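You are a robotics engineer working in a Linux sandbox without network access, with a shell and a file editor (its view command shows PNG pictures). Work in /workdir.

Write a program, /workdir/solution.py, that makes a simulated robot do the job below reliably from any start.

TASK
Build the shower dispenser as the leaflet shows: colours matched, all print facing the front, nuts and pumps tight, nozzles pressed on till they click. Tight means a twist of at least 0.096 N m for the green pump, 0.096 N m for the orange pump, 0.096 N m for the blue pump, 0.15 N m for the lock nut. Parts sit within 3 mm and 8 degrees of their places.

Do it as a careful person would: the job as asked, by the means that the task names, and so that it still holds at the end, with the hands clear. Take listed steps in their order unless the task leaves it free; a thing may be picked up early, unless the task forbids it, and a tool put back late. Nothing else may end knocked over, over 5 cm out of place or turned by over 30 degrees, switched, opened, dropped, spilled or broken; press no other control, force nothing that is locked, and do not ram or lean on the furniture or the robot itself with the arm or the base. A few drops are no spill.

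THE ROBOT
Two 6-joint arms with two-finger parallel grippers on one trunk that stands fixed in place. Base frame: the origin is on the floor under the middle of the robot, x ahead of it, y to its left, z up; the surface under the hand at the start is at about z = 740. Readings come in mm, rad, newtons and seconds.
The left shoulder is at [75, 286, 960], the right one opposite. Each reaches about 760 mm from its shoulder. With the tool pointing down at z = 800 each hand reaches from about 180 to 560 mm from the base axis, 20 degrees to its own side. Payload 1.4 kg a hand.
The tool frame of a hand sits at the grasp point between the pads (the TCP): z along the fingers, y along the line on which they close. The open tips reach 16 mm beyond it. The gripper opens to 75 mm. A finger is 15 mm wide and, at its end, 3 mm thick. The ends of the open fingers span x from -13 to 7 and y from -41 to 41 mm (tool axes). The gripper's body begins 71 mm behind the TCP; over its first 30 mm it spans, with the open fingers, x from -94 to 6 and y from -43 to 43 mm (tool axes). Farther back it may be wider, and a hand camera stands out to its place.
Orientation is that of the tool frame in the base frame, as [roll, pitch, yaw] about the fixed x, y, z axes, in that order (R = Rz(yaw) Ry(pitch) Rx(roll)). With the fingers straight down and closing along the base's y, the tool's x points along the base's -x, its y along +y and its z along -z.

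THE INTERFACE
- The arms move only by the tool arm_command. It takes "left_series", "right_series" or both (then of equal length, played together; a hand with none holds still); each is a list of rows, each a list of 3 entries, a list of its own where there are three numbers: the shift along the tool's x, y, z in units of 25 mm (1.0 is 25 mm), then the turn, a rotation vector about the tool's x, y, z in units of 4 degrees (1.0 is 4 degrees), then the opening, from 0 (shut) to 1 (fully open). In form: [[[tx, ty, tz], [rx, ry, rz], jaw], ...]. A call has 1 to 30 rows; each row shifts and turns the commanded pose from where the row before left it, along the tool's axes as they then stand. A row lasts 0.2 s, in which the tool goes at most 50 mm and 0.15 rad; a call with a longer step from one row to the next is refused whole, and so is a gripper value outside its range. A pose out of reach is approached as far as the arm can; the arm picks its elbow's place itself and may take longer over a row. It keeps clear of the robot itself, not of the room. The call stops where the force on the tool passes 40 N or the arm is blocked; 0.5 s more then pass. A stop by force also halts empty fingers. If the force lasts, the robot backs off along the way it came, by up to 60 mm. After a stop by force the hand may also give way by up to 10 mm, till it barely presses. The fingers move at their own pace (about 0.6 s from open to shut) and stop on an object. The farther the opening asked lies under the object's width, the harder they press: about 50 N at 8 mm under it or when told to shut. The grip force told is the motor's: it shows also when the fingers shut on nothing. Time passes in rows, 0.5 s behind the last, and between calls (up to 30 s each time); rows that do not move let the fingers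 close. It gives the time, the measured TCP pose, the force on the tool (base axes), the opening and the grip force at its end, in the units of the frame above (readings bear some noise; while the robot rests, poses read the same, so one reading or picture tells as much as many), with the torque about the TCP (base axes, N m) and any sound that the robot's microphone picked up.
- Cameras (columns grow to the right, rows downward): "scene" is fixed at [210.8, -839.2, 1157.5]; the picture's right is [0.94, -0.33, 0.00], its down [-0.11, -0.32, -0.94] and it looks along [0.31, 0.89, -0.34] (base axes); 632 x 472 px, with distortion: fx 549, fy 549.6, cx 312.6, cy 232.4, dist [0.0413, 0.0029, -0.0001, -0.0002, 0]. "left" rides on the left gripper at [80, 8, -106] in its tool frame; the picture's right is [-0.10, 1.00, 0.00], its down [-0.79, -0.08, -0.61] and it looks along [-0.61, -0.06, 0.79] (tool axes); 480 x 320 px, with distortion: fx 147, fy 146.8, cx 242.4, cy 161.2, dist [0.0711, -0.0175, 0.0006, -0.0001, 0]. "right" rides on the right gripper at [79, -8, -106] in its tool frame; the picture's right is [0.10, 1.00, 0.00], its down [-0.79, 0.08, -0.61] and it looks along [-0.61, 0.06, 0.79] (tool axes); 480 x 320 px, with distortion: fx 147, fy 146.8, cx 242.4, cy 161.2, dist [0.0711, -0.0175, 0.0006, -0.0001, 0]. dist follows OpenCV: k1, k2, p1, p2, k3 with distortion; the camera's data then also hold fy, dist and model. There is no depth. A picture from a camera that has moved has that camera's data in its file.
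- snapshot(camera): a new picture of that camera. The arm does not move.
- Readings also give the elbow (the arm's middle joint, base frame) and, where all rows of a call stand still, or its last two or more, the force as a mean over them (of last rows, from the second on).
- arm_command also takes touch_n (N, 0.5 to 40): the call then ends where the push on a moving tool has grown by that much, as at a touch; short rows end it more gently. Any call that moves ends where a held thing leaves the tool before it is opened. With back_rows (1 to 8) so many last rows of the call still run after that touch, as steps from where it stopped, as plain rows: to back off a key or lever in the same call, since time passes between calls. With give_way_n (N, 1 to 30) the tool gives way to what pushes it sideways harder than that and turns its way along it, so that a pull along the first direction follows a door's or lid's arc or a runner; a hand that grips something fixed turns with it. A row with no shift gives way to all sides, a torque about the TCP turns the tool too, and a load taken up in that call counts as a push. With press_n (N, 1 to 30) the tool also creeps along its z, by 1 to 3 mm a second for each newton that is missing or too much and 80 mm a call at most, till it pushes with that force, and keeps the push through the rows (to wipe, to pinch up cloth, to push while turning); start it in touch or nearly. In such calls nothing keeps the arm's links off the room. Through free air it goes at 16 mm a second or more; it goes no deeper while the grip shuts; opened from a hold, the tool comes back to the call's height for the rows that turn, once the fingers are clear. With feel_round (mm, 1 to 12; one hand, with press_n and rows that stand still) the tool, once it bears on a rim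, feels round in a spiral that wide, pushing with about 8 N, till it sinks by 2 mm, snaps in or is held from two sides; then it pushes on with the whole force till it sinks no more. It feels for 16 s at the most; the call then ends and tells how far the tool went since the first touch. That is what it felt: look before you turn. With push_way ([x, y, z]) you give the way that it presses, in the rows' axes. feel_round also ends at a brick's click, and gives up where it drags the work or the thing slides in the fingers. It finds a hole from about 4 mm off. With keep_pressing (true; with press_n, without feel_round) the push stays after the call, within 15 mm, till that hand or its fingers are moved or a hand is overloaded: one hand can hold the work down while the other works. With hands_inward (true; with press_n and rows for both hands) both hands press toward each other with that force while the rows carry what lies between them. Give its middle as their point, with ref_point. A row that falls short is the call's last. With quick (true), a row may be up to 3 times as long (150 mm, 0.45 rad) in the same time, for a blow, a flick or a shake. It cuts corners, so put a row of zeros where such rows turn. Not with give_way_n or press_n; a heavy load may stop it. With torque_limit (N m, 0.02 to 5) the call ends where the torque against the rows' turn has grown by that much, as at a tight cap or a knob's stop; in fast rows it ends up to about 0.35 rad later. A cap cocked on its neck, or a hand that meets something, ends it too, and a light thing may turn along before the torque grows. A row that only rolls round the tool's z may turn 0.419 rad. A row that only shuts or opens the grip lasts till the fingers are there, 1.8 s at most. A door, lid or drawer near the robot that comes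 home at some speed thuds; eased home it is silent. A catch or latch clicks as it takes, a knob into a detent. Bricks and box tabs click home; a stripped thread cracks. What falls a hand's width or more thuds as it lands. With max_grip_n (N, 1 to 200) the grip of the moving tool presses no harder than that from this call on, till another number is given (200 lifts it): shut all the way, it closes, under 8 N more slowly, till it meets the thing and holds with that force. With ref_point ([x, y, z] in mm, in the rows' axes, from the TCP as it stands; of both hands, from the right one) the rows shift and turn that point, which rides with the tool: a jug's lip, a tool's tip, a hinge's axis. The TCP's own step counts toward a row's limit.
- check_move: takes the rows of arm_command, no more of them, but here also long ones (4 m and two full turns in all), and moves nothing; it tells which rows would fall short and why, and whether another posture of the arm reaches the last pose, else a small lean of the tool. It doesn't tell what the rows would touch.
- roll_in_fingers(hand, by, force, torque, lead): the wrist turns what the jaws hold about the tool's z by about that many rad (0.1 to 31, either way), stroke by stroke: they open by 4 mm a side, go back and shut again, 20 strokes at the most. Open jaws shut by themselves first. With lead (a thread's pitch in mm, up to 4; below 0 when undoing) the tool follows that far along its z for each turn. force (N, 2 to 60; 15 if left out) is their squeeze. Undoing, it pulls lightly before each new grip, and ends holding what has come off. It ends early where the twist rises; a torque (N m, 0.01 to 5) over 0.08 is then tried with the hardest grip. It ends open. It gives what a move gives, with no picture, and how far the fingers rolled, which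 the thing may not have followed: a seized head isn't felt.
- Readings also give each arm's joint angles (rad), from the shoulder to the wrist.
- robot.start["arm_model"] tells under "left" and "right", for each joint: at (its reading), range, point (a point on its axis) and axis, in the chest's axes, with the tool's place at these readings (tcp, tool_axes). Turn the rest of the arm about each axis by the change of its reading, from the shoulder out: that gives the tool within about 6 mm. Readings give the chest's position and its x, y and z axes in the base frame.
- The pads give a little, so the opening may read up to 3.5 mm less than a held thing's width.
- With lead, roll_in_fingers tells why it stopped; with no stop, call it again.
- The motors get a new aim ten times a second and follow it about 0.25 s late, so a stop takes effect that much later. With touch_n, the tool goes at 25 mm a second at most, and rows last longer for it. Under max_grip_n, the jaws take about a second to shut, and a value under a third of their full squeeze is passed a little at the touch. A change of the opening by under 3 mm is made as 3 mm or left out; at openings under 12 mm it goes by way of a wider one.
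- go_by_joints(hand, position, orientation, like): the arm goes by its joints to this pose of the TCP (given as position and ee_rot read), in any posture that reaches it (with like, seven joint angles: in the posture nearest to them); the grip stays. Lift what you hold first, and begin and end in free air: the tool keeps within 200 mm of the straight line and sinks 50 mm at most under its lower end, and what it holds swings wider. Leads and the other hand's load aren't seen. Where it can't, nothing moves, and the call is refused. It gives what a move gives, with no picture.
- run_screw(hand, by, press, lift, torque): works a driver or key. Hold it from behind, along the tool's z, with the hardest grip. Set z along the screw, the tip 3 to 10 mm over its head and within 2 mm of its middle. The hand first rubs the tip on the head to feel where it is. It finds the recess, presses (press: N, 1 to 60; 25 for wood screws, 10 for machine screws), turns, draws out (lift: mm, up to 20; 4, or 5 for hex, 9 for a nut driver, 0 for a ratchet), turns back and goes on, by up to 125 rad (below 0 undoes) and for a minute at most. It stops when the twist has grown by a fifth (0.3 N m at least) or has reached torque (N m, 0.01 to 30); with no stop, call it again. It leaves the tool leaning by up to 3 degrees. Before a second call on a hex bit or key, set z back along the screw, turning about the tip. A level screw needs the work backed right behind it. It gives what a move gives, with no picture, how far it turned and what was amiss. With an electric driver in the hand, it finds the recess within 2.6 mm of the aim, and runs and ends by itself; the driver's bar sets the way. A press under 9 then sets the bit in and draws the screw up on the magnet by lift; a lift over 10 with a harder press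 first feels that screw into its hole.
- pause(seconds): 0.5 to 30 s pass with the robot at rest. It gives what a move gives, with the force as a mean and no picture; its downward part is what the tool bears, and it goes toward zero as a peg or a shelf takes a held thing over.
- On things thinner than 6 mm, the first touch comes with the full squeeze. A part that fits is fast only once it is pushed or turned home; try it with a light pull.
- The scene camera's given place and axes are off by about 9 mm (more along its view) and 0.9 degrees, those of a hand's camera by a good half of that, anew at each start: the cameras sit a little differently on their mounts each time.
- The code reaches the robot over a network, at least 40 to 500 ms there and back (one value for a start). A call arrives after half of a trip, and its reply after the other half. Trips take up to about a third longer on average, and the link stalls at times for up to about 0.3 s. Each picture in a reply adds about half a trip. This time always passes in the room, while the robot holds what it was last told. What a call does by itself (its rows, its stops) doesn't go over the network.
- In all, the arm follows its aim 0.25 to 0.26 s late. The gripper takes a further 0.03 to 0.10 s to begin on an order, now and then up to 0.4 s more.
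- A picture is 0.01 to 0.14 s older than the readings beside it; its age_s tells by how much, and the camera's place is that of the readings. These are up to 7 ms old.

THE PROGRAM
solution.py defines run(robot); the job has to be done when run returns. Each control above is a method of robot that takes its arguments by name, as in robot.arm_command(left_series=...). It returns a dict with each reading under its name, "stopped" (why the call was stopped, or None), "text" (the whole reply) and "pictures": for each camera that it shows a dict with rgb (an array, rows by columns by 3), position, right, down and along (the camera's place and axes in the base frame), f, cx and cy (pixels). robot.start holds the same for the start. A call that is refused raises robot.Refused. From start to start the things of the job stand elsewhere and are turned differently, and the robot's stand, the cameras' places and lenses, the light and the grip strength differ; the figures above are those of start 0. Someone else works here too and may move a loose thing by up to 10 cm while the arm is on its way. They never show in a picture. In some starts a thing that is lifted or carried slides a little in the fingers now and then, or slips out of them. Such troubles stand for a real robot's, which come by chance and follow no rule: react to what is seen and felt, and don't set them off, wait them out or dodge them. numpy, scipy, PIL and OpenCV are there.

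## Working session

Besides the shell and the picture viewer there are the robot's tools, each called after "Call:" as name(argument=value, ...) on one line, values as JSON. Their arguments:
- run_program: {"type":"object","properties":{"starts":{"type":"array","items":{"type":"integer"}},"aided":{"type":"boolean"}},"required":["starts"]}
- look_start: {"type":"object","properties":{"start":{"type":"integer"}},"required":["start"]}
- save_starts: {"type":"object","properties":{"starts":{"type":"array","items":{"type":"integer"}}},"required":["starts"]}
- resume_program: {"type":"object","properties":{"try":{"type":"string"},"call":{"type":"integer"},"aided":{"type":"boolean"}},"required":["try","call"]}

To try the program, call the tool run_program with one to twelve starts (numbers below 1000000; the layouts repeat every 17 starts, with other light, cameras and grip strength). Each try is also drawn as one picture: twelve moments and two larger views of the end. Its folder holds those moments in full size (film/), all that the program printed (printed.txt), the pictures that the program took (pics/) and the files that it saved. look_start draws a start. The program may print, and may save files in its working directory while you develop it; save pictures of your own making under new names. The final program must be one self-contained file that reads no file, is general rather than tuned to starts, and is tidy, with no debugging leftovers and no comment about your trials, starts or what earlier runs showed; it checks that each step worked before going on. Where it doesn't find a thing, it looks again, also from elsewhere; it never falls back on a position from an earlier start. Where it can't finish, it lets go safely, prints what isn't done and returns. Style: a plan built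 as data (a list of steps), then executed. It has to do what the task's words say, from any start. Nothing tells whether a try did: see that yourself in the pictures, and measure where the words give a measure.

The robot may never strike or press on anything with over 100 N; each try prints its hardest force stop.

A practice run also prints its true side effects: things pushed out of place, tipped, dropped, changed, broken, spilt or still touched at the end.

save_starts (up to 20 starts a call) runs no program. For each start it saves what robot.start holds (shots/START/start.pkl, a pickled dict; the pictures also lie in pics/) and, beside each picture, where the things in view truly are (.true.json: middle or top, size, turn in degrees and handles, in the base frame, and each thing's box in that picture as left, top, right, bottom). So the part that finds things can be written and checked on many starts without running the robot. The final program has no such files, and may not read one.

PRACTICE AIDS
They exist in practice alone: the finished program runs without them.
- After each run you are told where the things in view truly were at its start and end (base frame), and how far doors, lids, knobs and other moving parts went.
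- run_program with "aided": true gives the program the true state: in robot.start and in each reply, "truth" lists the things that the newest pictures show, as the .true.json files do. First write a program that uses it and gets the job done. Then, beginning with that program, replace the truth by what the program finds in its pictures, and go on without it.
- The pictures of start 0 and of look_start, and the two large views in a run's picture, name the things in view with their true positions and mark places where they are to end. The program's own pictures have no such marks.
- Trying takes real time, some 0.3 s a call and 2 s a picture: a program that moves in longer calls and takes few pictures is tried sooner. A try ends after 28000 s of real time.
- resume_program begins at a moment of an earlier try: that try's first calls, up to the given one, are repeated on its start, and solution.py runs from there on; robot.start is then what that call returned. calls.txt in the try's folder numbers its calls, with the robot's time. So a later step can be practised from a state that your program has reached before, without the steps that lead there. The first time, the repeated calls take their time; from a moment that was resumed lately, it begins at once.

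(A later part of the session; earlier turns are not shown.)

```bash
cd /workdir; cat src/a_base.py src/b_shape.py src/c_kin.py
```

```text
import contextlib
import functools
import itertools
from collections import defaultdict, namedtuple

import cv2
import numpy as np
from scipy.spatial import ConvexHull
from scipy.spatial.transform import Rotation

cv2.setNumThreads(1)

TABLE = 740.0
DEG = np.pi / 180
X, Y, Z = np.eye(3)
COLOURS = ("green", "orange", "blue")
PAINTS = ("table", "steel", "white", "black", "wood") + COLOURS
SHADES = np.array([(1.13, 1, 0.72), (1.02, 1, 0.92), (1.02, 1, 0.92), (1, 1, 1), (1.45, 1, 0.52),
                   (0.5, 1, 0.5), (2.1, 1, 0.28), (0.55, 1, 1.6)])      # red, green and blue of each paint


class Trouble(Exception):
    """A step did not go as planned."""


class NoGrasp(Trouble):
    """No chain of grasps takes a thing to where it is wanted."""


# ---------------------------------------------------------------- poses
# Poses are 4 x 4 matrices in mm; most helpers also take whole arrays of them.

def norm(vector):
    return np.linalg.norm(vector, axis=-1)


def unit(vector):
    return vector / (norm(vector)[..., None] + 1e-12)


def wrap(angle):
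    return (angle + np.pi) % (2 * np.pi) - np.pi


def turn(vector):
    """The rotation matrix of a rotation vector."""
    vector = np.asarray(vector, float)
    return Rotation.from_rotvec(vector.reshape(-1, 3)).as_matrix().reshape(vector.shape[:-1] + (3, 3))


def turn_of(matrix):
    """The rotation vector of a rotation matrix or a pose."""
    flat = np.array(matrix[..., :3, :3]).reshape(-1, 3, 3)
    return Rotation.from_matrix(flat).as_rotvec().reshape(matrix.shape[:-2] + (3,))


def about(axis, angle):
    return turn(np.asarray(angle, float)[..., None] * axis)


def frame(position=(0, 0, 0), rotation=np.eye(3)):
    pose = np.zeros(np.broadcast_shapes(np.shape(position)[:-1], rotation.shape[:-2]) + (4, 4))
    pose[..., :3, :3], pose[..., :3, 3], pose[..., 3, 3] = rotation, position, 1
    return pose


def spun(axis, degrees):
    return frame(rotation=about(axis, np.asarray(degrees) * DEG))


def inverse(pose):
    back = pose[..., :3, :3].swapaxes(-1, -2)
    return frame(-(back @ pose[..., :3, 3:])[..., 0], back)


def apply(pose, points):
    points = np.asarray(points, float)
    if points.ndim == 1:
        return pose[..., :3, :3] @ points + pose[..., :3, 3]
    return points @ pose[..., :3, :3].swapaxes(-1, -2) + pose[..., None, :3, 3]


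def nudged(pose, step):
    """The pose shifted by step[:3] and turned about its own origin by step[3:], in outer axes."""
    return frame(pose[..., :3, 3] + step[..., :3], turn(step[..., 3:]) @ pose[..., :3, :3])


def shifted(pose, shift):
    return frame(pose[..., :3, 3] + shift, pose[..., :3, :3])


def step_between(start, end):
    rotation = end[..., :3, :3] @ start[..., :3, :3].swapaxes(-1, -2)
    return np.concatenate([end[..., :3, 3] - start[..., :3, 3], turn_of(rotation)], -1)


def between(start, end, shares):
    return nudged(start, np.asarray(shares)[..., None] * step_between(start, end))


def yaw_of(pose):
    return np.arctan2(pose[..., 1, 0], pose[..., 0, 0])


def tilt_of(pose):
    return np.arccos(np.clip(pose[..., 2, 2], -1, 1))


def lever(offset):
    """Turns a small step about one point into the same step about a point at this offset."""
    matrix = np.eye(6)
    matrix[:3, 3:] = np.cross(np.eye(3), offset).T
    return matrix


def grid(*axes):
    return np.stack(np.meshgrid(*axes, indexing="ij"), -1).reshape(-1, len(axes))


# ---------------------------------------------------------------- shapes

class Solid:
    """The convex hull of some points, in one paint; only drawn ones have edges to look for."""

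    def __init__(self, points, paint, drawn=True):
        hull = ConvexHull(points)
        self.paint, self.drawn = paint, drawn
        self.corners = hull.points[hull.vertices]
        self.planes = np.unique(hull.equations.round(5), axis=0)
        self.centre = (hull.min_bound + hull.max_bound) / 2
        self.radius = norm(self.corners - self.centre).max()
        self.triangles = hull.points[hull.simplices]
        normals = hull.equations[:, :3]
        self.edges = np.array([
            [*hull.points[np.delete(hull.simplices[face], k)], normals[face], normals[other]]
            for face, others in enumerate(hull.neighbors) for k, other in enumerate(others)
            if face < other and normals[face] @ normals[other] < 0.9999])

    def skin(self, spacing):
        """Points all over the surface, about this far apart."""
        points = [self.corners]
        for a, b, c in self.triangles:
            count = int(max(norm(b - a), norm(c - a)) / spacing * 1.5) + 2
            shares = grid(*[np.linspace(0, 1, count)] * 2)
            points.append(a + shares[shares.sum(1) < 1.001] @ [b - a, c - a])
        points = np.vstack(points)
        return points[np.unique((points / spacing).round(), axis=0, return_index=True)[1]]


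def outline(width, depth, rounding, count=16):
    """Corners of a rectangle with rounded corners."""
    angles = (np.arange(count) + 0.5) * 2 * np.pi / count
    round_ = np.c_[np.cos(angles), np.sin(angles)]
    return np.sign(round_) * [width / 2 - rounding, depth / 2 - rounding] + 1.01 * rounding * round_


def block(paint, x, y, z, width, depth, rounding=0.0, bevel=(0, 0), drawn=True):
    """An upright prism from z[0] to z[1]; bevel rounds its foot and its top."""
    points = []
    for height, sign, size in zip(z, (1, -1), bevel):
        for inset, rise in ((size, 0), (0.3 * size, 0.3 * size), (0, size)):
            edge = outline(width - 2 * inset, depth - 2 * inset, max(rounding - inset, 0))
            points += [[x + a, y + b, height + sign * rise] for a, b in edge]
    return Solid(np.unique(points, axis=0), paint, drawn)


def rod(paint, x, y, z, diameter, bevel=(0, 0), drawn=True):
    return block(paint, x, y, z, diameter, diameter, diameter / 2, bevel, drawn)


def drum(paint, z, diameter):
    """A coarse rod, for marks."""
    return Solid([[x, y, height] for x, y in outline(diameter, diameter, diameter / 2, 8) for height in z], paint)


def loop(points, z):
    """A closed line on an upward face, in the form of a solid's edges."""
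    points = np.c_[points, np.full(len(points), z)]
    return np.array([[a, b, Z, Z] for a, b in zip(points, np.roll(points, 1, 0))])


def rim(x, y, z, diameter):
    return loop(outline(diameter, diameter, diameter / 2) + [x, y], z)


def subdivide(start, end, counts):
    """So many points evenly along each line, with the number of the line that each lies on."""
    line = np.repeat(np.arange(len(start)), counts)
    shares = (np.arange(len(line)) - (np.cumsum(counts) - counts)[line] + 0.5) / counts[line]
    return start[line] + (end - start)[line] * shares[:, None], line


class Shape:
    """Convex solids, with the rims of holes in them and ridges, which show as bright lines."""
    EDGE, RIM, RIDGE = range(3)

    def __init__(self, solids, rims=(), ridges=()):
        self.solids = solids
        self.corners = np.vstack([solid.corners for solid in solids])
        self.middle = (self.corners.min(0) + self.corners.max(0)) / 2
        self.radius = norm(self.corners - self.middle).max()
        self.centres = np.array([solid.centre for solid in solids])
        self.radii = np.array([solid.radius for solid in solids])
        self.paints = np.array([PAINTS.index(solid.paint) for solid in solids])
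        groups = [solid.edges for solid in solids if solid.drawn], rims, ridges
        self.edges = np.vstack([np.zeros((0, 4, 3)), *itertools.chain(*groups)])
        self.styles = np.repeat(np.arange(3), [sum(map(len, group)) for group in groups])

    def cast(self, origin, rays):
        """Distance along each unit ray to this shape, and the paint that it meets."""
        depth, paint = np.full(len(rays), np.inf), np.zeros(len(rays), int)
        to_centre = self.centres - origin
        reach = np.sqrt(np.maximum((to_centre ** 2).sum(1) - self.radii ** 2, 0))
        near = rays @ to_centre.T >= np.where(reach > 0, reach, -np.inf)
        for k in np.flatnonzero(near.any(0)):
            rows, planes = np.flatnonzero(near[:, k]), self.solids[k].planes
            slope = rays[rows] @ planes[:, :3].T
            slope[slope == 0] = 1e-12
            cross = -(planes[:, :3] @ origin + planes[:, 3]) / slope
            enter = np.where(slope < 0, cross, -np.inf).max(1)
            leave = np.where(slope > 0, cross, np.inf).min(1)
            hit = (enter < leave) & (enter > 0) & (enter < depth[rows])
            depth[rows[hit]], paint[rows[hit]] = enter[hit], self.paints[k]
        return depth, paint

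    def lines(self, eye):
        """Ends and style of the lines that may show from the eye: contours, creases, rims and ridges."""
        start, end, first, second = self.edges.transpose(1, 0, 2)
        faces = [((eye - start) * normal).sum(1) > 0 for normal in (first, second)]
        sharp = ((first * second).sum(1) < 0.5) | (self.styles != self.EDGE)
        keep = (faces[0] != faces[1]) | (sharp & faces[0])
        return start[keep], end[keep], self.styles[keep]


class Mark:
    """A box or a drum of one paint, with pairs of probes across its edges."""
    LEVELS = np.array([0.12, 0.35, 0.8])

    def __init__(self, solid, share=1.0, holes=()):
        self.paint, self.centre, self.share = solid.paint, solid.centre, share
        size = np.sort(np.ptp(solid.corners, axis=0))
        start, end, *faces = solid.edges.transpose(1, 0, 2)
        counts = np.ceil(norm(end - start) / max(size[2] / 8, size[1] / 2)).astype(int)
        self.points, line = subdivide(start, end, counts)
        self.faces, self.lengths = np.array(faces)[:, line], (norm(end - start) / counts)[line]
        outward = unit(self.faces.sum(0)) * min(size[1] / 2, 25)
        for (x, y, z, diameter), way in itertools.product(holes, (X, Y, -X, -Y)):
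            self.points = np.vstack([self.points, [x, y, z] + way * diameter / 2])
            self.faces = np.concatenate([self.faces, [[Z], [-Z]]], 1)
            self.lengths, outward = np.r_[self.lengths, diameter * 0.8], np.vstack([outward, -way * 9])
        self.probes = self.points + np.multiply.outer(np.outer([-1, 1], self.LEVELS), outward)


# ---------------------------------------------------------------- kinematics
# Joint angles here are yaw, three pitches, the wrist's bend and its roll, alike for both arms.

SHOULDER, UPPER_ARM, FOREARM, WRIST = 20.0, 264.0, np.array([245.0, 0, 60.0]), 74.0
TCP = np.array([44.0, 0, 166.3])
DOWN = np.diag([-1.0, 1, -1])
LOWEST = np.array([-2.4, -1.53, -1.15, -3.1, -1.53, -2.05])
HIGHEST = np.array([2.4, 2.05, 1.48, -0.04, 1.53, 2.05])
HOME = np.array([0.0, -0.12, 0.22, -0.35, 0, 0])
STIFFNESS = np.array([80.0, 80, 80, 10, 10, 10])     # N m for each rad
FRICTION = np.array([3, 9.5, 8, 5.5, 4.5, 5.5]) / 1000   # rad by which a joint trails its aim


def aimed(position, heading, pitch=0.0, roll=0.0):
    """A tool pose that leans towards a heading; the camera lies behind it, unless rolled. In degrees."""
    return frame(position) @ spun(Z, heading) @ spun(Y, -np.asarray(pitch)) @ spun(Z, roll) @ frame(rotation=DOWN)


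def chain(root, q):
    """The tool's pose, and a point on each joint's axis with that axis."""
    yaw = about(Z, q[..., 0])
    upper, fore, wrist = (yaw @ about(Y, q[..., 1:k].sum(-1)) for k in (2, 3, 4))
    bend = wrist @ about(X, q[..., 4])
    tool = bend @ about(Z, q[..., 5]) @ DOWN
    links = [root + 0 * yaw[..., 0], yaw[..., 0] * SHOULDER, upper[..., 2] * UPPER_ARM,
             fore @ FOREARM, wrist[..., 2] * -WRIST, 0 * yaw[..., 0]]
    points = np.cumsum(np.stack(links, -2), -2)
    axes = np.stack([yaw[..., 2], *[yaw[..., 1]] * 3, wrist[..., 0], bend[..., 2]], -2)
    return frame(points[..., 5, :] + tool @ TCP, tool), points, axes


def joints_for(root, pose):
    """Joint angles that give the tool this pose; out of reach, the elbow's is beyond its range."""
    x, y, z = np.moveaxis(apply(pose, -TCP) - root, -1, 0)
    yaw = np.arctan2(y, x)
    hand = about(Z, -yaw) @ pose[..., :3, :3] @ DOWN
    pitch = np.arctan2(hand[..., 0, 2], hand[..., 2, 2])
    bend = -np.arcsin(np.clip(hand[..., 1, 2], -1, 1))
    roll = np.arctan2(hand[..., 1, 0], hand[..., 1, 1])
    out, up = np.hypot(x, y) - SHOULDER + WRIST * np.sin(pitch), z + WRIST * np.cos(pitch)
    span = np.hypot(out, up)
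    corner = (UPPER_ARM ** 2 + span ** 2 - FOREARM @ FOREARM) / (2 * UPPER_ARM * span)
    upper = np.arctan2(out, up) - np.arccos(np.clip(corner, -1, 1))
    fore = np.arctan2(out - UPPER_ARM * np.sin(upper), up - UPPER_ARM * np.cos(upper))
    fore = (fore - np.arctan2(FOREARM[0], FOREARM[2]) + 2) % (2 * np.pi) - 2
    return np.stack([yaw, upper, fore - upper, pitch - fore, bend, roll], -1)


def leeway(q):
    """How far each set of joint angles stays inside the joints' ranges."""
    return np.minimum(q - LOWEST, HIGHEST - q).min(-1)


def weight_torques(root, q):
    """Roughly what the arm's own weight puts on each joint, in N m."""
    tool, points, axes = chain(root, q)
    middles = (points[..., 1:4, :] + points[..., 2:5, :]) / 2
    centres = [*np.moveaxis(middles, -2, 0), apply(tool, [-36, 0, -120])]
    torques = np.zeros(q.shape)
    for centre, newtons, joints in zip(centres, (13, 10, 4.5, 11), (2, 3, 4, 6)):
        moments = (np.cross(centre[..., None, :] - points, -Z * newtons / 1000) * axes).sum(-1)
        torques[..., :joints] += moments[..., :joints]
    return torques


def load_torques(root, q, wrench, point=None):
    """The joint torques with which the tool exerts a force (N) at a point, and a torque (N m)."""
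    tool, points, axes = chain(root, q)
    point = tool[..., :3, 3] if point is None else point
    arms = (point[..., None, :] - points) / 1000
    return ((np.cross(arms, wrench[..., None, :3]) + wrench[..., None, 3:]) * axes).sum(-1)
```

```bash
cd /workdir; cat src/d_things.py src/e_arm.py
```

```text
# ---------------------------------------------------------------- the things
# Each has its origin in the middle of its foot, and its front towards its own -y.

POCKETS = dict(zip(COLOURS, (-62.0, 0.0, 62.0)))
POSTS = (-106.0, 106.0)
ROW, SLOT_ROW = 8.0, -33.0
FLOOR, SLOT_TOP, POCKET_TOP, POST_TOP, STUD_TOP = 5.6, 15.0, 25.4, 113.6, 131.2

PAD = np.array([-1.0, 0, 9])    # the middle of the fingers' ends, in the tool's frame
ALL_ROUND = np.arange(0, 360, 15)
Grasp = namedtuple("Grasp", "pose width cost")

# A thing's shape may fit in several turns, its twins. The sign tells which is the true one: probes on a face
# and beside them, the face's normal, a test of their colours, and from how far that can be told.
Sign = namedtuple("Sign", "twins inner outer normal test reach")
SURE = 0.8      # the lead in votes that settles it; one near, square look gives one vote


class Kind(Shape):
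    """A shape with its marks (patches of one paint that give it away), its ways of resting and its grasps."""

    def __init__(self, solids, marks, rests, grasps=(), weight=0.0, round_=False, sign=None, least=0.45, faces_us=False,
                 **lines):
        super().__init__(solids, **lines)
        self.marks, self.rests, self.grasps = marks, rests, grasps
        self.weight, self.round, self.sign, self.least, self.faces_us = weight, round_, sign, least, faces_us
        self.parks = [pose for pose in rests if apply(pose, self.corners)[:, 2].min() < TABLE + 1]


def rest(height, axis=Z, degrees=0):
    return frame((0, 0, TABLE + height)) @ spun(axis, degrees)


def pinches(tips, width, headings, pitches, best=10, cost=0.0):
    """Grasps that lean about the closing line, with the fingers' lowest corners at the point given."""
    heading, pitch = grid(headings, pitches).T
    rise = 7 * np.cos(pitch * DEG) + np.maximum(8 * np.sin(pitch * DEG), -3 * np.sin(pitch * DEG))
    poses = aimed(tips + np.outer(rise, Z), heading, pitch) @ frame(-PAD)
    return [Grasp(pose, width, cost + abs(lean - best) / 60) for pose, lean in zip(poses, pitch)]


def pinches_lying(rest_, points, height, width, pitches=(-32, -25, -10, 10, 30, 45, 51)):
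    """Grasps of a thing that lies on its side: across its axis, at these points of it, this high over the table."""
    heading = np.arctan2(rest_[1, 2], rest_[0, 2]) / DEG
    return [grasp._replace(pose=inverse(rest_) @ grasp.pose) for x, y, _ in apply(rest_, points)
            for grasp in pinches((x, y, TABLE + height), width, (heading, heading + 180), pitches, cost=1.5)]


def on_axis(*heights):
    return np.outer(heights, Z)


def on_front(y, across, up):
    return np.insert(grid(across, up), 1, y, axis=1)


def is_printed(colour, share, inner, outer):
    """From -1 to 1: whether the inner probes have lost this share of the colour that the outer ones have."""
    plain, inner, outer = (np.log(rgb) - np.log(rgb).mean() for rgb in (SHADES[PAINTS.index(colour)], inner + 2, outer + 2))
    inner, outer = np.array([inner, outer]) @ plain / (plain @ plain)
    return np.clip(2.5 * (outer - inner) / max(outer, 0.4) / share - 1.25, -1, 1)


def is_closed(inner, outer):
    """From -1 to 1: whether the inner colour is as bright as the outer one."""
    return np.clip((0.3 - abs(np.log((inner.mean() + 4) / (outer.mean() + 4)))) / 0.2, -1, 1)


def stand_kind():
    solids, ridges = [block("steel", 0, 0, (0, FLOOR), 240, 88)], []
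    for x in POCKETS.values():
        solids.append(block("black", x, SLOT_ROW, (FLOOR, SLOT_TOP), 57, 11))
        ridges.append(loop(np.array([[1, 1], [-1, 1], [-1, -1], [1, -1]]) * 25.25 + [x, ROW], POCKET_TOP))
        for side in (-25.25, 25.25):
            solids += [block("steel", x + side, ROW, (FLOOR, POCKET_TOP), 2.5, 53, drawn=False),
                       block("steel", x, ROW + side, (FLOOR, POCKET_TOP), 53, 2.5, drawn=False)]
    for x in POSTS:
        solids += [rod("steel", x, ROW, (FLOOR, POST_TOP), 13.8), rod("steel", x, ROW, (POST_TOP - 1, STUD_TOP), 7.8, (0, 1))]
    marks = [Mark(block("grey", 0, 0, (0, 8), 240, 88)), Mark(block("black", 0, SLOT_ROW, (5, 14), 181, 11), 0.3)]
    grasps = [grasp for x in (-31, 31) for grasp in pinches((x, ROW, 10), 14, (90, -90), range(-20, 60, 10))]
    return Kind(solids, marks, [rest(0)], grasps, weight=9.0, ridges=ridges)


def flask_kind(colour):
    solids = [block(colour, 0, 0, (0, 102.8), 46, 46, 5, (3, 4)), rod(colour, 0, 0, (102, 130), 22.9)]
    marks = [Mark(block(colour, 0, 0, (1, 102), 44, 44)), Mark(drum(colour, (104, 130), 23), 0.3)]
    grasps = pinches((0, 0, 108), 22.9, ALL_ROUND, (-42, -25, 0, 15, 25, 35, 50, 60, 70, 80), best=20)
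    across = np.linspace(-13, 13, 5)
    sign = Sign(spun(Z, (0, 90, 180, 270)), on_front(-23, across, np.linspace(40, 84, 8)),
                on_front(-23, across, (18, 26, 96)), -Y, functools.partial(is_printed, colour, 0.9), 700)
    return Kind(solids, marks, [rest(0), rest(23, X, 90)], grasps, weight=0.6, sign=sign, rims=[rim(0, 0, 130, 17)])


def plate_kind(colour):
    twins = np.array([np.eye(4), spun(Z, 180), *[frame(28 * Z) @ spun(axis, 180) for axis in (X, Y)]])
    flat = rest(1.9, X, -90)
    grasps = pinches((0, 0, 16), 49.2, (90,), (-35, -20, 0, 10, 20, 30, 45, 50, 55), best=45)
    grasps += pinches((0, 0, 16), 3.8, (0,), (-20, 0, 20, 40), cost=0.5)
    grasps += pinches_lying(flat, on_axis(23), 1.0, 49.2)
    grasps = [grasp._replace(pose=twin @ grasp.pose) for twin in twins for grasp in grasps]
    across = np.linspace(-19, 19, 20)
    sign = Sign(twins, on_front(-1.9, across, (17, 18.7, 20.3, 22)), on_front(-1.9, across[::2], (8, 12)), -Y,
                functools.partial(is_printed, colour, 0.5), 280)
    return Kind([block(colour, 0, 0, (0, 28), 49.2, 3.8)], [Mark(block(colour, 0, 0, (5, 28), 49.2, 3.8))],
                [rest(4), rest(0), flat, flat @ twins[1]], grasps, sign=sign)


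def bar_kind():
    holes = [(x, 0, 6, 26) for x in POCKETS.values()]
    rims = [rim(*hole) for hole in holes] + [rim(x, 0, 6, 9) for x in POSTS]
    marks = [Mark(block("grey", 0, 0, (0, 6), 240, 40), holes=holes)]
    grasps = [grasp for x, z, cost in ((0, -2.5, 0), (0, 1.5, 2), (-31, 1.5, 3), (31, 1.5, 3), (-85, 1.5, 5), (85, 1.5, 5))
              for grasp in pinches((x, 0, z), 40, (0, 180), range(-10, 60, 10), cost=cost)]
    return Kind([block("black", 0, 0, (0, 6), 240, 40)], marks, [rest(10), rest(0)], grasps, weight=0.5, rims=rims)


def nut_kind():
    twins, lying = np.array([np.eye(4), frame(16 * Z) @ spun(Y, 180)]), rest(10.7, X, 90)
    grasps = pinches((0, 0, 4), 21.4, ALL_ROUND, (-15, 0, 10, 20, 30, 40, 50))
    grasps += [grasp._replace(pose=twins[1] @ grasp.pose) for grasp in pinches((0, 0, 4), 21.4, ALL_ROUND[::2], (0, 30))]
    grasps += [grasp._replace(pose=spun(Z, yaw) @ grasp.pose) for yaw in ALL_ROUND[::3]
               for grasp in pinches_lying(lying, on_axis(2, 14), 5.0, 21.4)]
    ring = np.c_[outline(2, 2, 1, 8), np.zeros(8)]
    sign = Sign(twins, 1.8 * ring + 16 * Z, 7 * ring + 16 * Z, Z, is_closed, 220)
    return Kind([rod("steel", 0, 0, (0, 16), 21.4, (0, 2))], [Mark(drum("grey", (0, 15), 21))], [rest(0), lying], grasps,
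                round_=True, sign=sign, least=0.3)


def pump_kind(colour):
    solids = [rod(colour, 0, 0, (97.3, 114.3), 31.8, (0, 1.5)), rod(colour, 0, 0, (113, 122.4), 15),
              rod("white", 0, 0, (121, 134), 7.2), rod("white", 0, 0, (80, 98), 12), rod("white", 0, 0, (0, 81), 5.2)]
    grasps = pinches((0, 0, 101), 31.8, ALL_ROUND, (-42, -30, 0, 10, 20, 30, 40, 52, 62, 72, 82))
    marks = [Mark(drum(colour, (97, 115), 32)), Mark(drum("grey", (5, 96), 6.5), 0.5)]
    return Kind(solids, marks, [rest(10), rest(2.6, X, 82.2)], grasps, round_=True)


def nozzle_kind(colour):
    solids = [rod(colour, 0, 0, (0, 17.8), 21.2, (0, 1.5)), block(colour, 0, -21, (11, 17), 6.7, 26)]
    marks = [Mark(drum(colour, (0, 18), 21.5)), Mark(block(colour, 0, -24, (11, 17), 6.7, 20), 0.7)]
    headings = [middle + side for middle in (90, -90) for side in range(-30, 31, 15)]
    grasps = pinches((0, 0, 4), 21.2, headings, (-15, 0, 10, 20, 30, 40, 50))
    turned = rest(17.8, Y, 180)
    grasps += [grasp._replace(pose=inverse(turned) @ grasp.pose)
               for grasp in pinches((0, 0, TABLE + 3), 21.2, (90, -90), (-15, 10, 35), cost=1.5)]
    sides = [rest(10.6, Y, 90 * side) @ spun(Z, 12 * side) for side in (1, -1)]
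    grasps += [grasp for side in sides for grasp in pinches_lying(side, on_axis(9, 14) - 11.9 * Y, 2.0, 44.6)]
    return Kind(solids, marks, [rest(0), turned, *sides], grasps)


def rack_kind():
    solids = [block("wood", 0, 0, (0, 4), 180, 62, drawn=False), block("wood", 0, 0, (98.6, 107.4), 180, 39),
              *[block("wood", x, 0, (4, 99), 7.5, 39) for x in (-86, 86)]]
    return Kind(solids, [Mark(block("wood", 0, 0, (0, 107), 180, 42))], [rest(0)])


def holder_kind():
    solids = [block("wood", 0, 0, (0, 4), 240, 24, drawn=False), block("wood", 0, 0, (0, 14), 210, 12, drawn=False)]
    return Kind(solids, [Mark(block("wood", 0, 0, (0, 6), 240, 24))], [rest(0)])


def cradle_kind():
    """The two wooden supports that the bar lies on."""
    supports = [block("wood", x, 0, (0, 13), 14, 62, drawn=False) for x in (-82, 82)]
    return Kind([*supports, block("wood", 0, 0, (0, 4), 164, 14, drawn=False)], [], [rest(0)])


def leaflet_kind():
    """The slanted board on its foot; its origin is the middle of its lower edge."""
    def prism(paint, *profile):
        return Solid([[x, y, z] for x in (-213, 213) for y, z in profile], paint, drawn=False)

    board = (0, 0), (170, 250), (173, 248), (3, -2)
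    return Kind([prism("white", *board, (170, 0))], [Mark(prism("grey", *board))], [rest(0)], faces_us=True)


def hand_shape(side, opening):
    """Fingers, body and camera in the tool's frame."""
    def finger(sign, *sections):
        return Solid([[x, sign * (opening / 2 + y), z] for z, front, back, inner, outer in sections
                      for x in (front, back) for y in (inner, outer)], "black")

    sections = [(16, 7, -4, 0, 3), (-24, 7, -48, 1, 13), (-46, 7, -94, 3, 20), (-71, 7, -94, 3, 20)]
    fingers = [finger(sign, *part) for sign in (-1, 1) for part in (sections[:2], sections[1:])]
    stalk = Solid([[x, 8 * side + y, z + rise] for x, z in ((-20, -108), (80, -118))
                   for y in (-5, 5) for rise in (-5, 5)], "black")
    return Shape([*fingers, block("black", -44, 0, (-88, -71), 100, 86), rod("black", -44, 0, (-195, -88), 62),
                  stalk, block("black", 88, 8 * side, (-132, -108), 24, 24)])


class Thing:
    """A thing of the job, placed in the room, in a hand or on another thing."""

    def __init__(self, name, kind, slot):
        self.name, self.kind, self.slot = name, kind, slot
        self.parent, self.local, self.known = None, frame((400, 0, TABLE)) @ spun(Z, -90), False
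        self.votes = np.zeros(len(kind.sign.twins) if kind.sign else 1)     # for each twin being the true one
        self.tried = []     # tool poses at which a hand has reached for it

    @property
    def pose(self):
        return self.local if self.parent is None else self.parent.pose @ self.local

    @property
    def base(self):
        """The thing that it stands on in the end, or itself."""
        return self.parent.base if isinstance(self.parent, Thing) else self

    @property
    def middle(self):
        return apply(self.pose, self.kind.middle)

    @property
    def sure(self):
        """Whether it is known which way round the thing is."""
        return (self.votes[0] - self.votes[1:] > SURE).all()

    def turn_to(self, twin):
        """Takes this twin for the true one."""
        twins = self.kind.sign.twins
        order = np.abs((twins[twin] @ twins)[:, None] - twins).sum((2, 3)).argmin(1)
        self.local, self.votes = self.local @ twins[twin], self.votes[order]

    def turn_like(self, pose):
        """Takes the twin that lies most like this pose; a round thing on its side gets its own y upward."""
        if self.kind.sign:
            self.turn_to(norm(step_between(pose, self.pose @ self.kind.sign.twins)[:, 3:]).argmin())
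        if self.kind.round and abs(self.pose[2, 2]) < 0.95:
            self.local = self.local @ frame(rotation=about(Z, np.arctan2(-self.pose[2, 0], self.pose[2, 1])))


def make_things(first_slot):
    kinds = {"stand": stand_kind(), "bar": bar_kind(), "first nut": nut_kind(), "second nut": nut_kind(),
             "rack": rack_kind(), "holder": holder_kind(), "cradle": cradle_kind(), "leaflet": leaflet_kind()}
    for colour in COLOURS:
        kinds |= {f"{colour} flask": flask_kind(colour), f"{colour} nameplate": plate_kind(colour),
                  f"{colour} pump": pump_kind(colour), f"{colour} nozzle": nozzle_kind(colour)}
    return {name: Thing(name, kind, first_slot + 6 * k + np.arange(6)) for k, (name, kind) in enumerate(kinds.items())}


# ---------------------------------------------------------------- an arm and how it truly lies

SAG = np.array([0, 0.0008, 0.0008, 0.008, 0.003, 0])
ARM_SPREAD = np.array([[0.008, 0.01, 0.01, 0.04, 0.022, 0.042],    # joint offsets
                       [0, 0.0006, 0.0006, 0.003, 0.002, 0],       # sag for each N m
                       [0.0012, 0.0015, 0.002, 0.003, 0.002, 0.002],   # what changes with the posture
                       [2.5, 3, 3, 0.004, 0.007, 0.002],           # the place of its root
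                       [4, 4.5, 4.5, 0.006, 0.006, 0.004]])        # the camera on its mount
WOBBLE = 2


def camera_pose(data):
    axes = Rotation.from_matrix(np.c_[data["right"], data["down"], data["along"]]).as_matrix()
    return frame(data["position"], axes)


class Arm:
    """One arm: its readings, and the errors that lie between them and the truth."""

    def __init__(self, name, start, first_slot):
        self.name, self.side = name, 1 if name == "left" else -1
        model, chest = start["arm_model"][name], np.array(start["chest position"])
        self.root = chest + [*model["point"][0][:2], model["point"][1][2]]
        self.read(start)
        self.mount = inverse(chain(self.root, self.q)[0]) @ camera_pose(start["pictures"][name])
        self.errors = np.zeros(ARM_SPREAD.shape)
        self.errors[0, 3], self.errors[3, 4] = 0.03, -0.012
        tool, points, axes = chain(self.root, joints_for(self.root, aimed((340, 160 * self.side, 850), 0)))
        self.swing = np.cross(axes, tool[:3, 3] - points)
        self.slot = first_slot + np.arange(ARM_SPREAD.size)
        self.aim, self.jaw, self.droop = self.q, 1.0, 0.0
        self.resting = HOME + np.eye(6)[0] * 0.8 * self.side
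        self.last_look, self.tint = self.q, table_tint(np.asarray(start["pictures"][name]["rgb"]))

    def read(self, reply):
        turned = Rotation.from_euler("xyz", reply[f"{self.name}_ee_rot"]).as_matrix()
        self.q = joints_for(self.root, frame(reply[f"{self.name}_position"], turned))
        self.opening = reply[f"{self.name}_opening"]
        self.wrench = np.r_[reply[f"{self.name}_wrist_force"], reply[f"{self.name}_wrist_torque"]]

    def footing(self, errors):
        """The joints' offsets turn the hand but hardly shift it in the middle of its range."""
        return nudged(frame(self.root - errors[..., 0, :] @ self.swing), errors[..., 3, :]) @ frame(-self.root)

    def bend(self, q, errors):
        return errors[..., 0, :] + (SAG + errors[..., 1, :]) * weight_torques(self.root, q) + errors[..., WOBBLE, :]

    def tool_at(self, q, errors=None):
        errors = self.errors if errors is None else errors
        return self.footing(errors) @ chain(self.root, q + self.bend(q, errors))[0]

    def camera_at(self, q, errors=None):
        errors = self.errors if errors is None else errors
        return self.tool_at(q, errors) @ nudged(self.mount, errors[..., 4, :])

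    def joints_for(self, pose):
        """The readings at which the tool truly has this pose."""
        bent = joints_for(self.root, inverse(self.footing(self.errors)) @ pose)
        return bent - self.bend(bent - self.errors[0], self.errors)

    @property
    def pose(self):
        return self.tool_at(self.q)

    def effects(self, place, q):
        """How each error shifts and turns the tool or the camera, about the room's origin."""
        trials = self.errors + 1e-5 * np.eye(self.errors.size).reshape(-1, *self.errors.shape)
        pose = place(q)
        return lever(-pose[:3, 3]) @ step_between(pose, place(q, trials)).T / 1e-5
```

```bash
cd /workdir; cat src/h_space.py src/i_rig.py src/j_carry.py
```

```text
# ---------------------------------------------------------------- free space

PLATFORM_EDGE, PLATFORM_TOP = 168.0, 865.0


@functools.lru_cache(40)
def hand_skin(side, opening):
    """Points on the hand, closer together towards the fingertips."""
    solids = hand_shape(side, opening).solids
    return np.vstack([solid.skin(5 if solid.centre[2] > -20 else 9) for solid in solids]).astype(np.float32)


@functools.cache
def kind_skin(kind):
    return np.vstack([solid.skin(7) for solid in kind.solids]).astype(np.float32)


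class Space:
    """A height map of the things on the table, widened by several margins."""
    CELL, CORNER, CELLS = 2.0, np.array([60.0, -760.0]), np.array([450, 760])
    MARGINS = np.array([1, 3, 6, 10, 16, 50])

    def __init__(self, things):
        height = np.zeros(self.CELLS, np.float32)
        height[:int((PLATFORM_EDGE - self.CORNER[0]) / self.CELL)] = PLATFORM_TOP
        for thing in things:
            for solid in thing.kind.solids:
                self.stamp(height, solid, thing.pose)
        self.maps = []
        for margin in self.MARGINS:
            disc = cv2.getStructuringElement(cv2.MORPH_ELLIPSE, [2 * int(margin / self.CELL) + 1] * 2)
            self.maps.append(cv2.dilate(height, disc) + np.float32(margin))
        self.maps = np.array(self.maps).reshape(len(self.MARGINS), -1)

    def stamp(self, height, solid, pose):
        corners = (apply(pose, solid.corners)[:, :2] - self.CORNER) / self.CELL
        low, high = np.clip([corners.min(0) - 1, corners.max(0) + 2], 0, self.CELLS).astype(int)
        cells = grid(np.arange(low[0], high[0]), np.arange(low[1], high[1]))
        planes = solid.planes @ inverse(pose)
        outside = ((cells + 0.5) * self.CELL + self.CORNER) @ planes[:, :2].T + planes[:, 3] - 0.8
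        level = -outside / np.where(np.abs(planes[:, 2]) < 1e-6, 1e-6, planes[:, 2])
        top = np.where(planes[:, 2] > -1e-6, level, np.inf).min(1)
        there = top > np.where(planes[:, 2] > -1e-6, TABLE, level).max(1)
        np.maximum.at(height, tuple(cells[there].T), top[there] - 0.8)

    def cells(self, points):
        cells = np.clip((points[..., :2] - self.CORNER) / self.CELL, 0, self.CELLS - 1).astype(np.int32)
        return cells[..., 0] * self.CELLS[1] + cells[..., 1]

    def room(self, poses, points):
        """For each pose, the widest margin that these points keep; 0 where they touch."""
        room = np.zeros(len(poses))
        for rows in np.array_split(np.arange(len(poses)), 1 + len(poses) // 200):
            placed = apply(poses[rows].astype(np.float32), points)
            cells, z = self.cells(placed), placed[..., 2]
            clear = z.min(1, initial=np.inf) > TABLE + 0.8
            for margin, height in zip(self.MARGINS[:-1], self.maps):
                clear[clear] = (z[clear] > height[cells[clear]]).all(1)
                room[rows[clear]] = margin
        return room

    def arm_room(self, arm, q, points):
        """The same for postures of an arm, with its wrist and forearm."""
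        joints = chain(arm.root, q)[1]
        links = np.stack([joints[:, 4], joints[:, 3], joints[:, 2:4].mean(1)], 1)
        clear = (links[..., 2] > np.maximum(self.maps[-1][self.cells(links)], TABLE + 50)).all(1)
        return self.room(arm.tool_at(q), points) * clear

    def route(self, arm, start, goal, points):
        """Postures to pass from one posture to another with these points of the hand and its load."""
        @functools.cache
        def room_between(a, b):
            a, b = np.array(a), np.array(b)
            q = np.linspace(a, b, 2 + int(np.abs(b - a) @ [500, 450, 350, 250, 200, 150] / 14))
            return self.arm_room(arm, q[1:], points).min()

        def ways_out(q):
            pose = arm.tool_at(q)
            inward = unit((arm.root - pose[:3, 3]) * [1, 1, 0])
            sideways = np.array([0 * X, 50 * inward, 120 * inward, -60 * inward, -90 * X])
            found = arm.joints_for(shifted(pose, np.vstack([sideways + rise * Z for rise in (0, 35, 70, 110, 160, 220)])))
            return [q, *found[1:][leeway(found[1:]) > 0.04]]

        ends = np.maximum(self.arm_room(arm, np.array([start, goal]), points), 0)
        hubs = [[], *[[np.r_[yaw, HOME[1:5], roll]] for yaw, roll in ((start[0], start[5]), (goal[0], goal[5]))]]
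        routes = [np.array([start, a, *hub, b, goal]) for a in ways_out(start) for b in ways_out(goal) for hub in hubs]
        routes.sort(key=lambda route: norm(np.diff(route, axis=0) * [4, 4, 3, 2, 2, 1]).sum())
        for margin in (16, 10, 6, 3):
            for route in routes:
                needs = [min(margin, ends[0]), *[margin] * (len(route) - 3), min(margin, ends[1])]
                if all(norm(b - a) < 1e-9 or room_between(tuple(a), tuple(b)) >= need
                       for a, b, need in zip(route, route[1:], needs)):
                    return [b for a, b in zip(route, route[1:]) if norm(b - a) > 1e-9]
        raise Trouble(f"no free way for the {arm.name} arm")


# ---------------------------------------------------------------- moving and looking

EMPTY = 5.5     # shut fingers that read less hold a thin thing or none


def push(force=(0, 0, 0), torque=(0, 0, 0)):
    return np.r_[force, torque].astype(float)


class Rig:
    """The robot's controls, with the soft joints' lag made up for."""

    def __init__(self, robot):
        self.robot, self.map = robot, Map(robot.start)
        self.arms, self.things = self.map.arms, self.map.things
        self.busy, self.astray, self.clicked, self.picture, self.fits = self.arms[0], True, False, None, {}

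    def call(self, control, **arguments):
        try:
            reply = getattr(self.robot, control)(**arguments)
        except self.robot.Refused as refusal:
            raise Trouble(f"{control} was refused: {refusal}") from None
        self.clicked |= any(sound in reply["text"] for sound in ("click", "snap"))
        stopped, before = reply["stopped"], [arm.opening for arm in self.arms]
        for arm in self.arms:
            arm.read(reply)
        for arm, opening in zip(self.arms, before):
            load = self.held(arm)
            if load and arm.opening < EMPTY and (opening >= EMPTY or (arm is self.busy and "left the tool" in str(stopped))):
                self.map.lose(load)
                raise Trouble(f"the {load.name} slipped out of the fingers")
        if stopped:
            raise Trouble(f"the arm was stopped: {stopped}")

    def held(self, arm):
        return next((thing for thing in self.map.known() if thing.parent is arm), None)

    def look(self, arm, *wanted):
        """Takes a picture and corrects the map by it; says whether all wanted things were where expected."""
        self.picture = Picture(self.robot.snapshot(camera=arm.name)["pictures"][arm.name], arm)
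        arm.q = self.picture.q
        self.fits = self.map.take_in(self.picture, *wanted)
        return all(self.fits[thing] for thing in wanted)

    def send(self, arm, aims, jaws=None, **options):
        """Sends one row for each of these aims of the joints."""
        poses = chain(arm.root, np.array([arm.aim, *aims]))[0]
        steps = inverse(poses[:-1]) @ poses[1:]
        rows = list(map(list, zip((steps[:, :3, 3] / 25).round(9).tolist(), (turn_of(steps) / 4 / DEG).round(9).tolist(),
                                  jaws or [arm.jaw] * len(steps))))
        for part in np.array_split(np.arange(len(rows)), 1 + (len(rows) - 1) // 30):
            self.astray = True
            self.call("arm_command", **{f"{arm.name}_series": rows[part[0]:part[-1] + 1]}, **options)
            arm.aim, self.astray = aims[part[-1]], False

    def rebase(self):
        """Makes the robot's aims and the ones reckoned here the same again, after a stop."""
        for arm in self.arms if self.astray else ():
            pose, arm.aim = chain(arm.root, arm.q)[0], arm.q
            self.call("go_by_joints", hand=arm.name, position=pose[:3, 3].tolist(),
                      orientation=Rotation.from_matrix(pose[:3, :3]).as_euler("xyz").tolist())
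        self.astray = False

    def lead(self, arm, path, wrench):
        """How far the aims must lie beyond the joints to exert this wrench at the pads and bear the load."""
        load = self.held(arm)
        wrench = wrench + push(Z * load.kind.weight) if load else wrench
        return load_torques(arm.root, path, wrench, apply(chain(arm.root, path)[0], PAD)) / STIFFNESS + arm.droop

    def follow(self, arm, path, lead):
        """Sends a path of joint angles with this lead, and puts in rows where a step would be too long."""
        self.rebase()
        aims = np.vstack([arm.aim, path + lead])
        poses = chain(arm.root, aims)[0]
        steps = step_between(poses[:-1], poses[1:])
        counts = np.maximum(norm(steps[:, :3]) / 47, norm(steps[:, 3:]) / 0.145).astype(int) + 1
        self.send(arm, np.vstack([np.linspace(a, b, n + 1)[1:] for a, b, n in zip(aims, aims[1:], counts)]))

    def drag_along(self, arm, path, wrench=push()):
        """Follows a path with the aims ahead by what the joints' friction takes."""
        rates = np.diff(np.vstack([arm.q, path]), axis=0)
        self.follow(arm, path, self.lead(arm, path, wrench) + FRICTION * np.tanh(rates / 0.0005))

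    @staticmethod
    def pace(poses, speed):
        """Shares of the way along these poses, one for each row, with a soft start and stop."""
        steps = step_between(poses[:-1], poses[1:])
        rows = len(steps) * max(norm(steps[:, :3]).max() / (0.2 * speed), norm(steps[:, 3:]).max() / 0.135)
        count = int(rows + min(rows, 1.2)) + 1
        pace = np.minimum(np.minimum(np.arange(1, count + 1) / 1.7, np.arange(count, 0, -1) / 2.2), 1)
        return np.cumsum(pace) / pace.sum()

    def drive(self, arm, goals, speed=215):
        """Moves the joints straight through these readings; speed is in mm a second."""
        legs = [start + np.outer(self.pace(chain(arm.root, np.linspace(start, end, 9))[0], speed), end - start)
                for start, end in zip([arm.q, *goals], goals)]
        if legs:
            self.drag_along(arm, np.vstack(legs))

    def line(self, arm, pose, shares):
        path = arm.joints_for(between(arm.pose, pose, shares))
        if leeway(path[-1]) < 0:
            raise Trouble(f"the {arm.name} arm cannot reach that far")
        return path

    def glide(self, arm, pose, speed=100, wrench=push()):
        """Moves the tool in a straight line."""
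        self.drag_along(arm, self.line(arm, pose, self.pace(np.array([arm.pose, pose]), speed)), wrench)

    def ease(self, arm, pose, speed=40, wrench=push()):
        """Moves the tool in a straight line with a dying tremble, which frees the joints from their friction."""
        shares = np.r_[self.pace(np.array([arm.pose, pose]), speed), np.ones(4)]
        shares = np.r_[shares, np.ones(max(9 - len(shares), 0))]
        left = np.arange(len(shares))[::-1]
        tremble = np.minimum(0.55 + 0.15 * left, 1.7) * (-1) ** left * (left > 0)
        path = self.line(arm, pose, shares)
        self.follow(arm, path, self.lead(arm, path, np.outer(shares, wrench)) + np.outer(tremble, FRICTION))

    def settle(self, arm, pose, speed=40):
        """Eases to a pose in free air, and learns by how much the joints fall short there."""
        self.ease(arm, pose, speed)
        if abs(arm.pose[2, 3] - pose[2, 3]) < 6:
            arm.droop = np.clip(arm.droop + 0.6 * (arm.joints_for(pose) - arm.q), -2 * FRICTION, 2 * FRICTION)

    def scrub(self, arm, pose, sideways, down):
        """Holds the aim at a pose and pushes down and all round in a spiral, with these forces."""
        angles = np.arange(14) * 2 * np.pi / 4.6
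        swell = sideways * np.interp(np.arange(14), [0, 7, 10, 13], [0.4, 1, 1, 0])
        twist = swell * np.sin(0.63 * angles) * self.held(arm).kind.corners[:, 0].max() / 1000
        wrenches = np.c_[swell * np.cos(angles), swell * np.sin(angles), np.full(14, -down), np.outer(twist, Z)]
        path = np.tile(arm.joints_for(pose), (14, 1))
        self.follow(arm, path, self.lead(arm, path, wrenches))

    def relax(self, arm):
        """Aims the joints where they are, so that the hand pushes no more."""
        self.follow(arm, np.linspace(arm.aim, arm.q, 3)[1:], 0)

    def grip(self, arm, opening, newtons=200):
        self.rebase()
        arm.jaw = float(np.clip(opening / 75, 0, 1))
        self.send(arm, [arm.aim], max_grip_n=newtons)

    def skin(self, arm):
        """Points on the hand and on what it holds."""
        load = self.held(arm)
        points = hand_skin(arm.side, round(arm.opening if load else max(arm.opening, 75 * arm.jaw)))
        return points if load is None else np.vstack([points, apply(load.local, kind_skin(load.kind))], dtype=np.float32)

    def space(self, *without):
        return Space([thing for thing in self.map.known(*without) if thing.parent not in self.arms])

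    def travel(self, arm, goal):
        """Takes the other arm out of the way, and goes round all things to a posture."""
        self.busy, other, arm.droop = arm, self.arms[arm.side > 0], 0.0
        if np.abs(other.q - other.resting).max() > 0.1:
            self.drive(other, self.space().route(other, other.q, other.resting, self.skin(other)))
        self.drive(arm, self.space().route(arm, arm.q, goal, self.skin(arm)))


# ---------------------------------------------------------------- choosing grasps

TAKING_GAP, LEAVING_GAP, HOVER = 8.0, 4.0, 45.0
REGRASP_COST = 6.0
Carry = namedtuple("Carry", "arm grasp pose goal")


def strain(arm, tools, lift):
    """How awkward these tool poses are for the arm, there and that much higher; infinite out of reach."""
    q = arm.joints_for(np.array([tools, shifted(tools, lift * Z)]))
    margins = np.minimum(q - LOWEST, HIGHEST - q)
    cost = (2 * np.exp(-margins / 0.14).sum(-1) + 0.3 * q[..., 4] ** 2 + 0.1 * q[..., 5] ** 2).max(0)
    cost += (norm((tools[..., :3, 3] - arm.root)[..., :2]) / 600) ** 3
    camera_clear = apply(tools, [88, 0, -120])[..., 2] > TABLE + 24
    return np.where((margins.min((0, -1)) > 0.07) & camera_clear, cost, np.inf)


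def crowding(room):
    """The cost of having no more room than this."""
    return np.select([room >= 10, room >= 6, room >= 3, room >= 1], [0, 0.2, 0.8, 3], np.inf)


def lift_for(space, kind, pose):
    """How far a thing must rise from a pose to be clear of all others."""
    lifts = np.arange(HOVER, 140, 10)
    return lifts[np.argmax(space.room(shifted(pose, np.outer(lifts, Z)), kind_skin(kind)) >= 10)]


def parking(space, kind, area, rests, allowed=None):
    """Poses on free spots of the table, spread over the area (two corners) and in all turns."""
    spots = grid(np.arange(max(area[0, 0], 270), min(area[1, 0], 540), 15), np.arange(*area[:, 1], 15))
    spots = spots[space.maps[-1][space.cells(spots)] < TABLE]
    spots, chosen = spots[allowed(spots)] if allowed else spots, []
    for spot in spots[np.argsort(np.abs(spots[:, 0] - 370) + 0.25 * np.abs(spots[:, 1]))]:
        if len(chosen) < 14 and all(norm(spot - other) > 75 for other in chosen):
            chosen.append(spot)
    poses = np.array([frame([*spot, 0], about(Z, yaw)) @ frame(-apply(rest_, kind.middle) * [1, 1, 0]) @ rest_
                      for spot in chosen for yaw in np.arange(12) * 30 * DEG for rest_ in rests]).reshape(-1, 4, 4)
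    return poses[space.room(shifted(poses, 2 * Z), kind_skin(kind)) >= 16]


class Carrier:
    """Finds the cheapest chain of carries that takes a thing to one of its goals, by way of the table."""

    def __init__(self, arms, space, thing, goals, parks, goal_costs=0.0):
        self.space, self.thing, self.goals = space, thing, len(goals)
        self.holds = [(arm, grasp) for arm in arms for grasp in thing.kind.grasps]
        self.in_hand = thing.parent in arms
        if self.in_hand:
            self.holds.append((thing.parent, Grasp(inverse(thing.local), thing.parent.opening, 0.0)))
        self.poses = np.concatenate([[thing.pose], goals, parks])
        self.grasps = np.array([grasp.pose for _, grasp in self.holds])
        self.costs = np.tile([grasp.cost / 2 for _, grasp in self.holds], (len(self.poses), 1))
        self.costs[1:1 + self.goals] += np.reshape(goal_costs, (-1, 1))
        lifts = [lift_for(space, thing.kind, pose) for pose in self.poses[:2]]
        lifts = [lifts[0]] + [lifts[1]] * self.goals + [HOVER] * len(parks)
        for arm in arms:
            columns = np.flatnonzero([holder is arm for holder, _ in self.holds])
            for costs, pose, lift in zip(self.costs, self.poses, lifts):
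                costs[columns] += strain(arm, pose @ self.grasps[columns], lift)
        for tool in thing.tried:
            self.costs[0] += 3 * np.exp(-(norm(step_between(tool, thing.pose @ self.grasps) * [1, 1, 1, 30, 30, 30]) / 15) ** 2)
        self.checked = np.zeros(self.costs.shape, bool)
        if self.in_hand:
            self.costs[0], self.costs[0, -1], self.checked[0] = np.inf, 0, True

    def check(self, row, column):
        """Adds the cost of crowding at a pose, for this hold and the best others of its kind."""
        arm, width = self.holds[column][0], self.holds[column][1].width
        alike = np.array([holder is arm and grasp.width == width for holder, grasp in self.holds])
        columns = np.flatnonzero(alike & ~self.checked[row] & np.isfinite(self.costs[row]))
        gap = LEAVING_GAP if 0 < row <= self.goals else TAKING_GAP
        q = arm.joints_for(self.poses[row] @ self.grasps[columns])
        self.costs[row, columns] += crowding(self.space.arm_room(arm, q, hand_skin(arm.side, round(width + 2 * gap))))
        self.checked[row, columns] = True

    def cheapest(self):
        """The cheapest chain by the costs known so far, as rows and columns: take, set, take, ... set."""
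        totals, origins = [self.costs[0]], []
        for _ in range(3):
            arrivals = self.costs + totals[-1]
            departures = self.costs + arrivals.min(1)[:, None] + REGRASP_COST
            departures[:1 + self.goals] = departures[:, len(self.holds) - self.in_hand:] = np.inf
            totals.append(departures.min(0))
            origins.append((departures.argmin(0), arrivals.argmin(1)))
        ends = np.array(totals)[:, None] + self.costs[1:1 + self.goals]
        stage, goal, column = np.unravel_index(ends.argmin(), ends.shape)
        if not np.isfinite(ends.min()):
            return None
        links = [(goal + 1, column)]
        for rows, columns in origins[:stage][::-1]:
            row = rows[column]
            links, column = [(row, columns[row]), (row, column), *links], columns[row]
        return [(0, column), *links]

    def first_carry(self):
        """The first carry of the cheapest chain that has room; its goal is None if it ends on the way."""
        while links := self.cheapest():
            unchecked = [link for link in links if not self.checked[link]]
            if not unchecked:
                row, column = links[1]
                return Carry(*self.holds[column], self.poses[row], row - 1 if row <= self.goals else None)
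            self.check(*unchecked[0])
        return None
```

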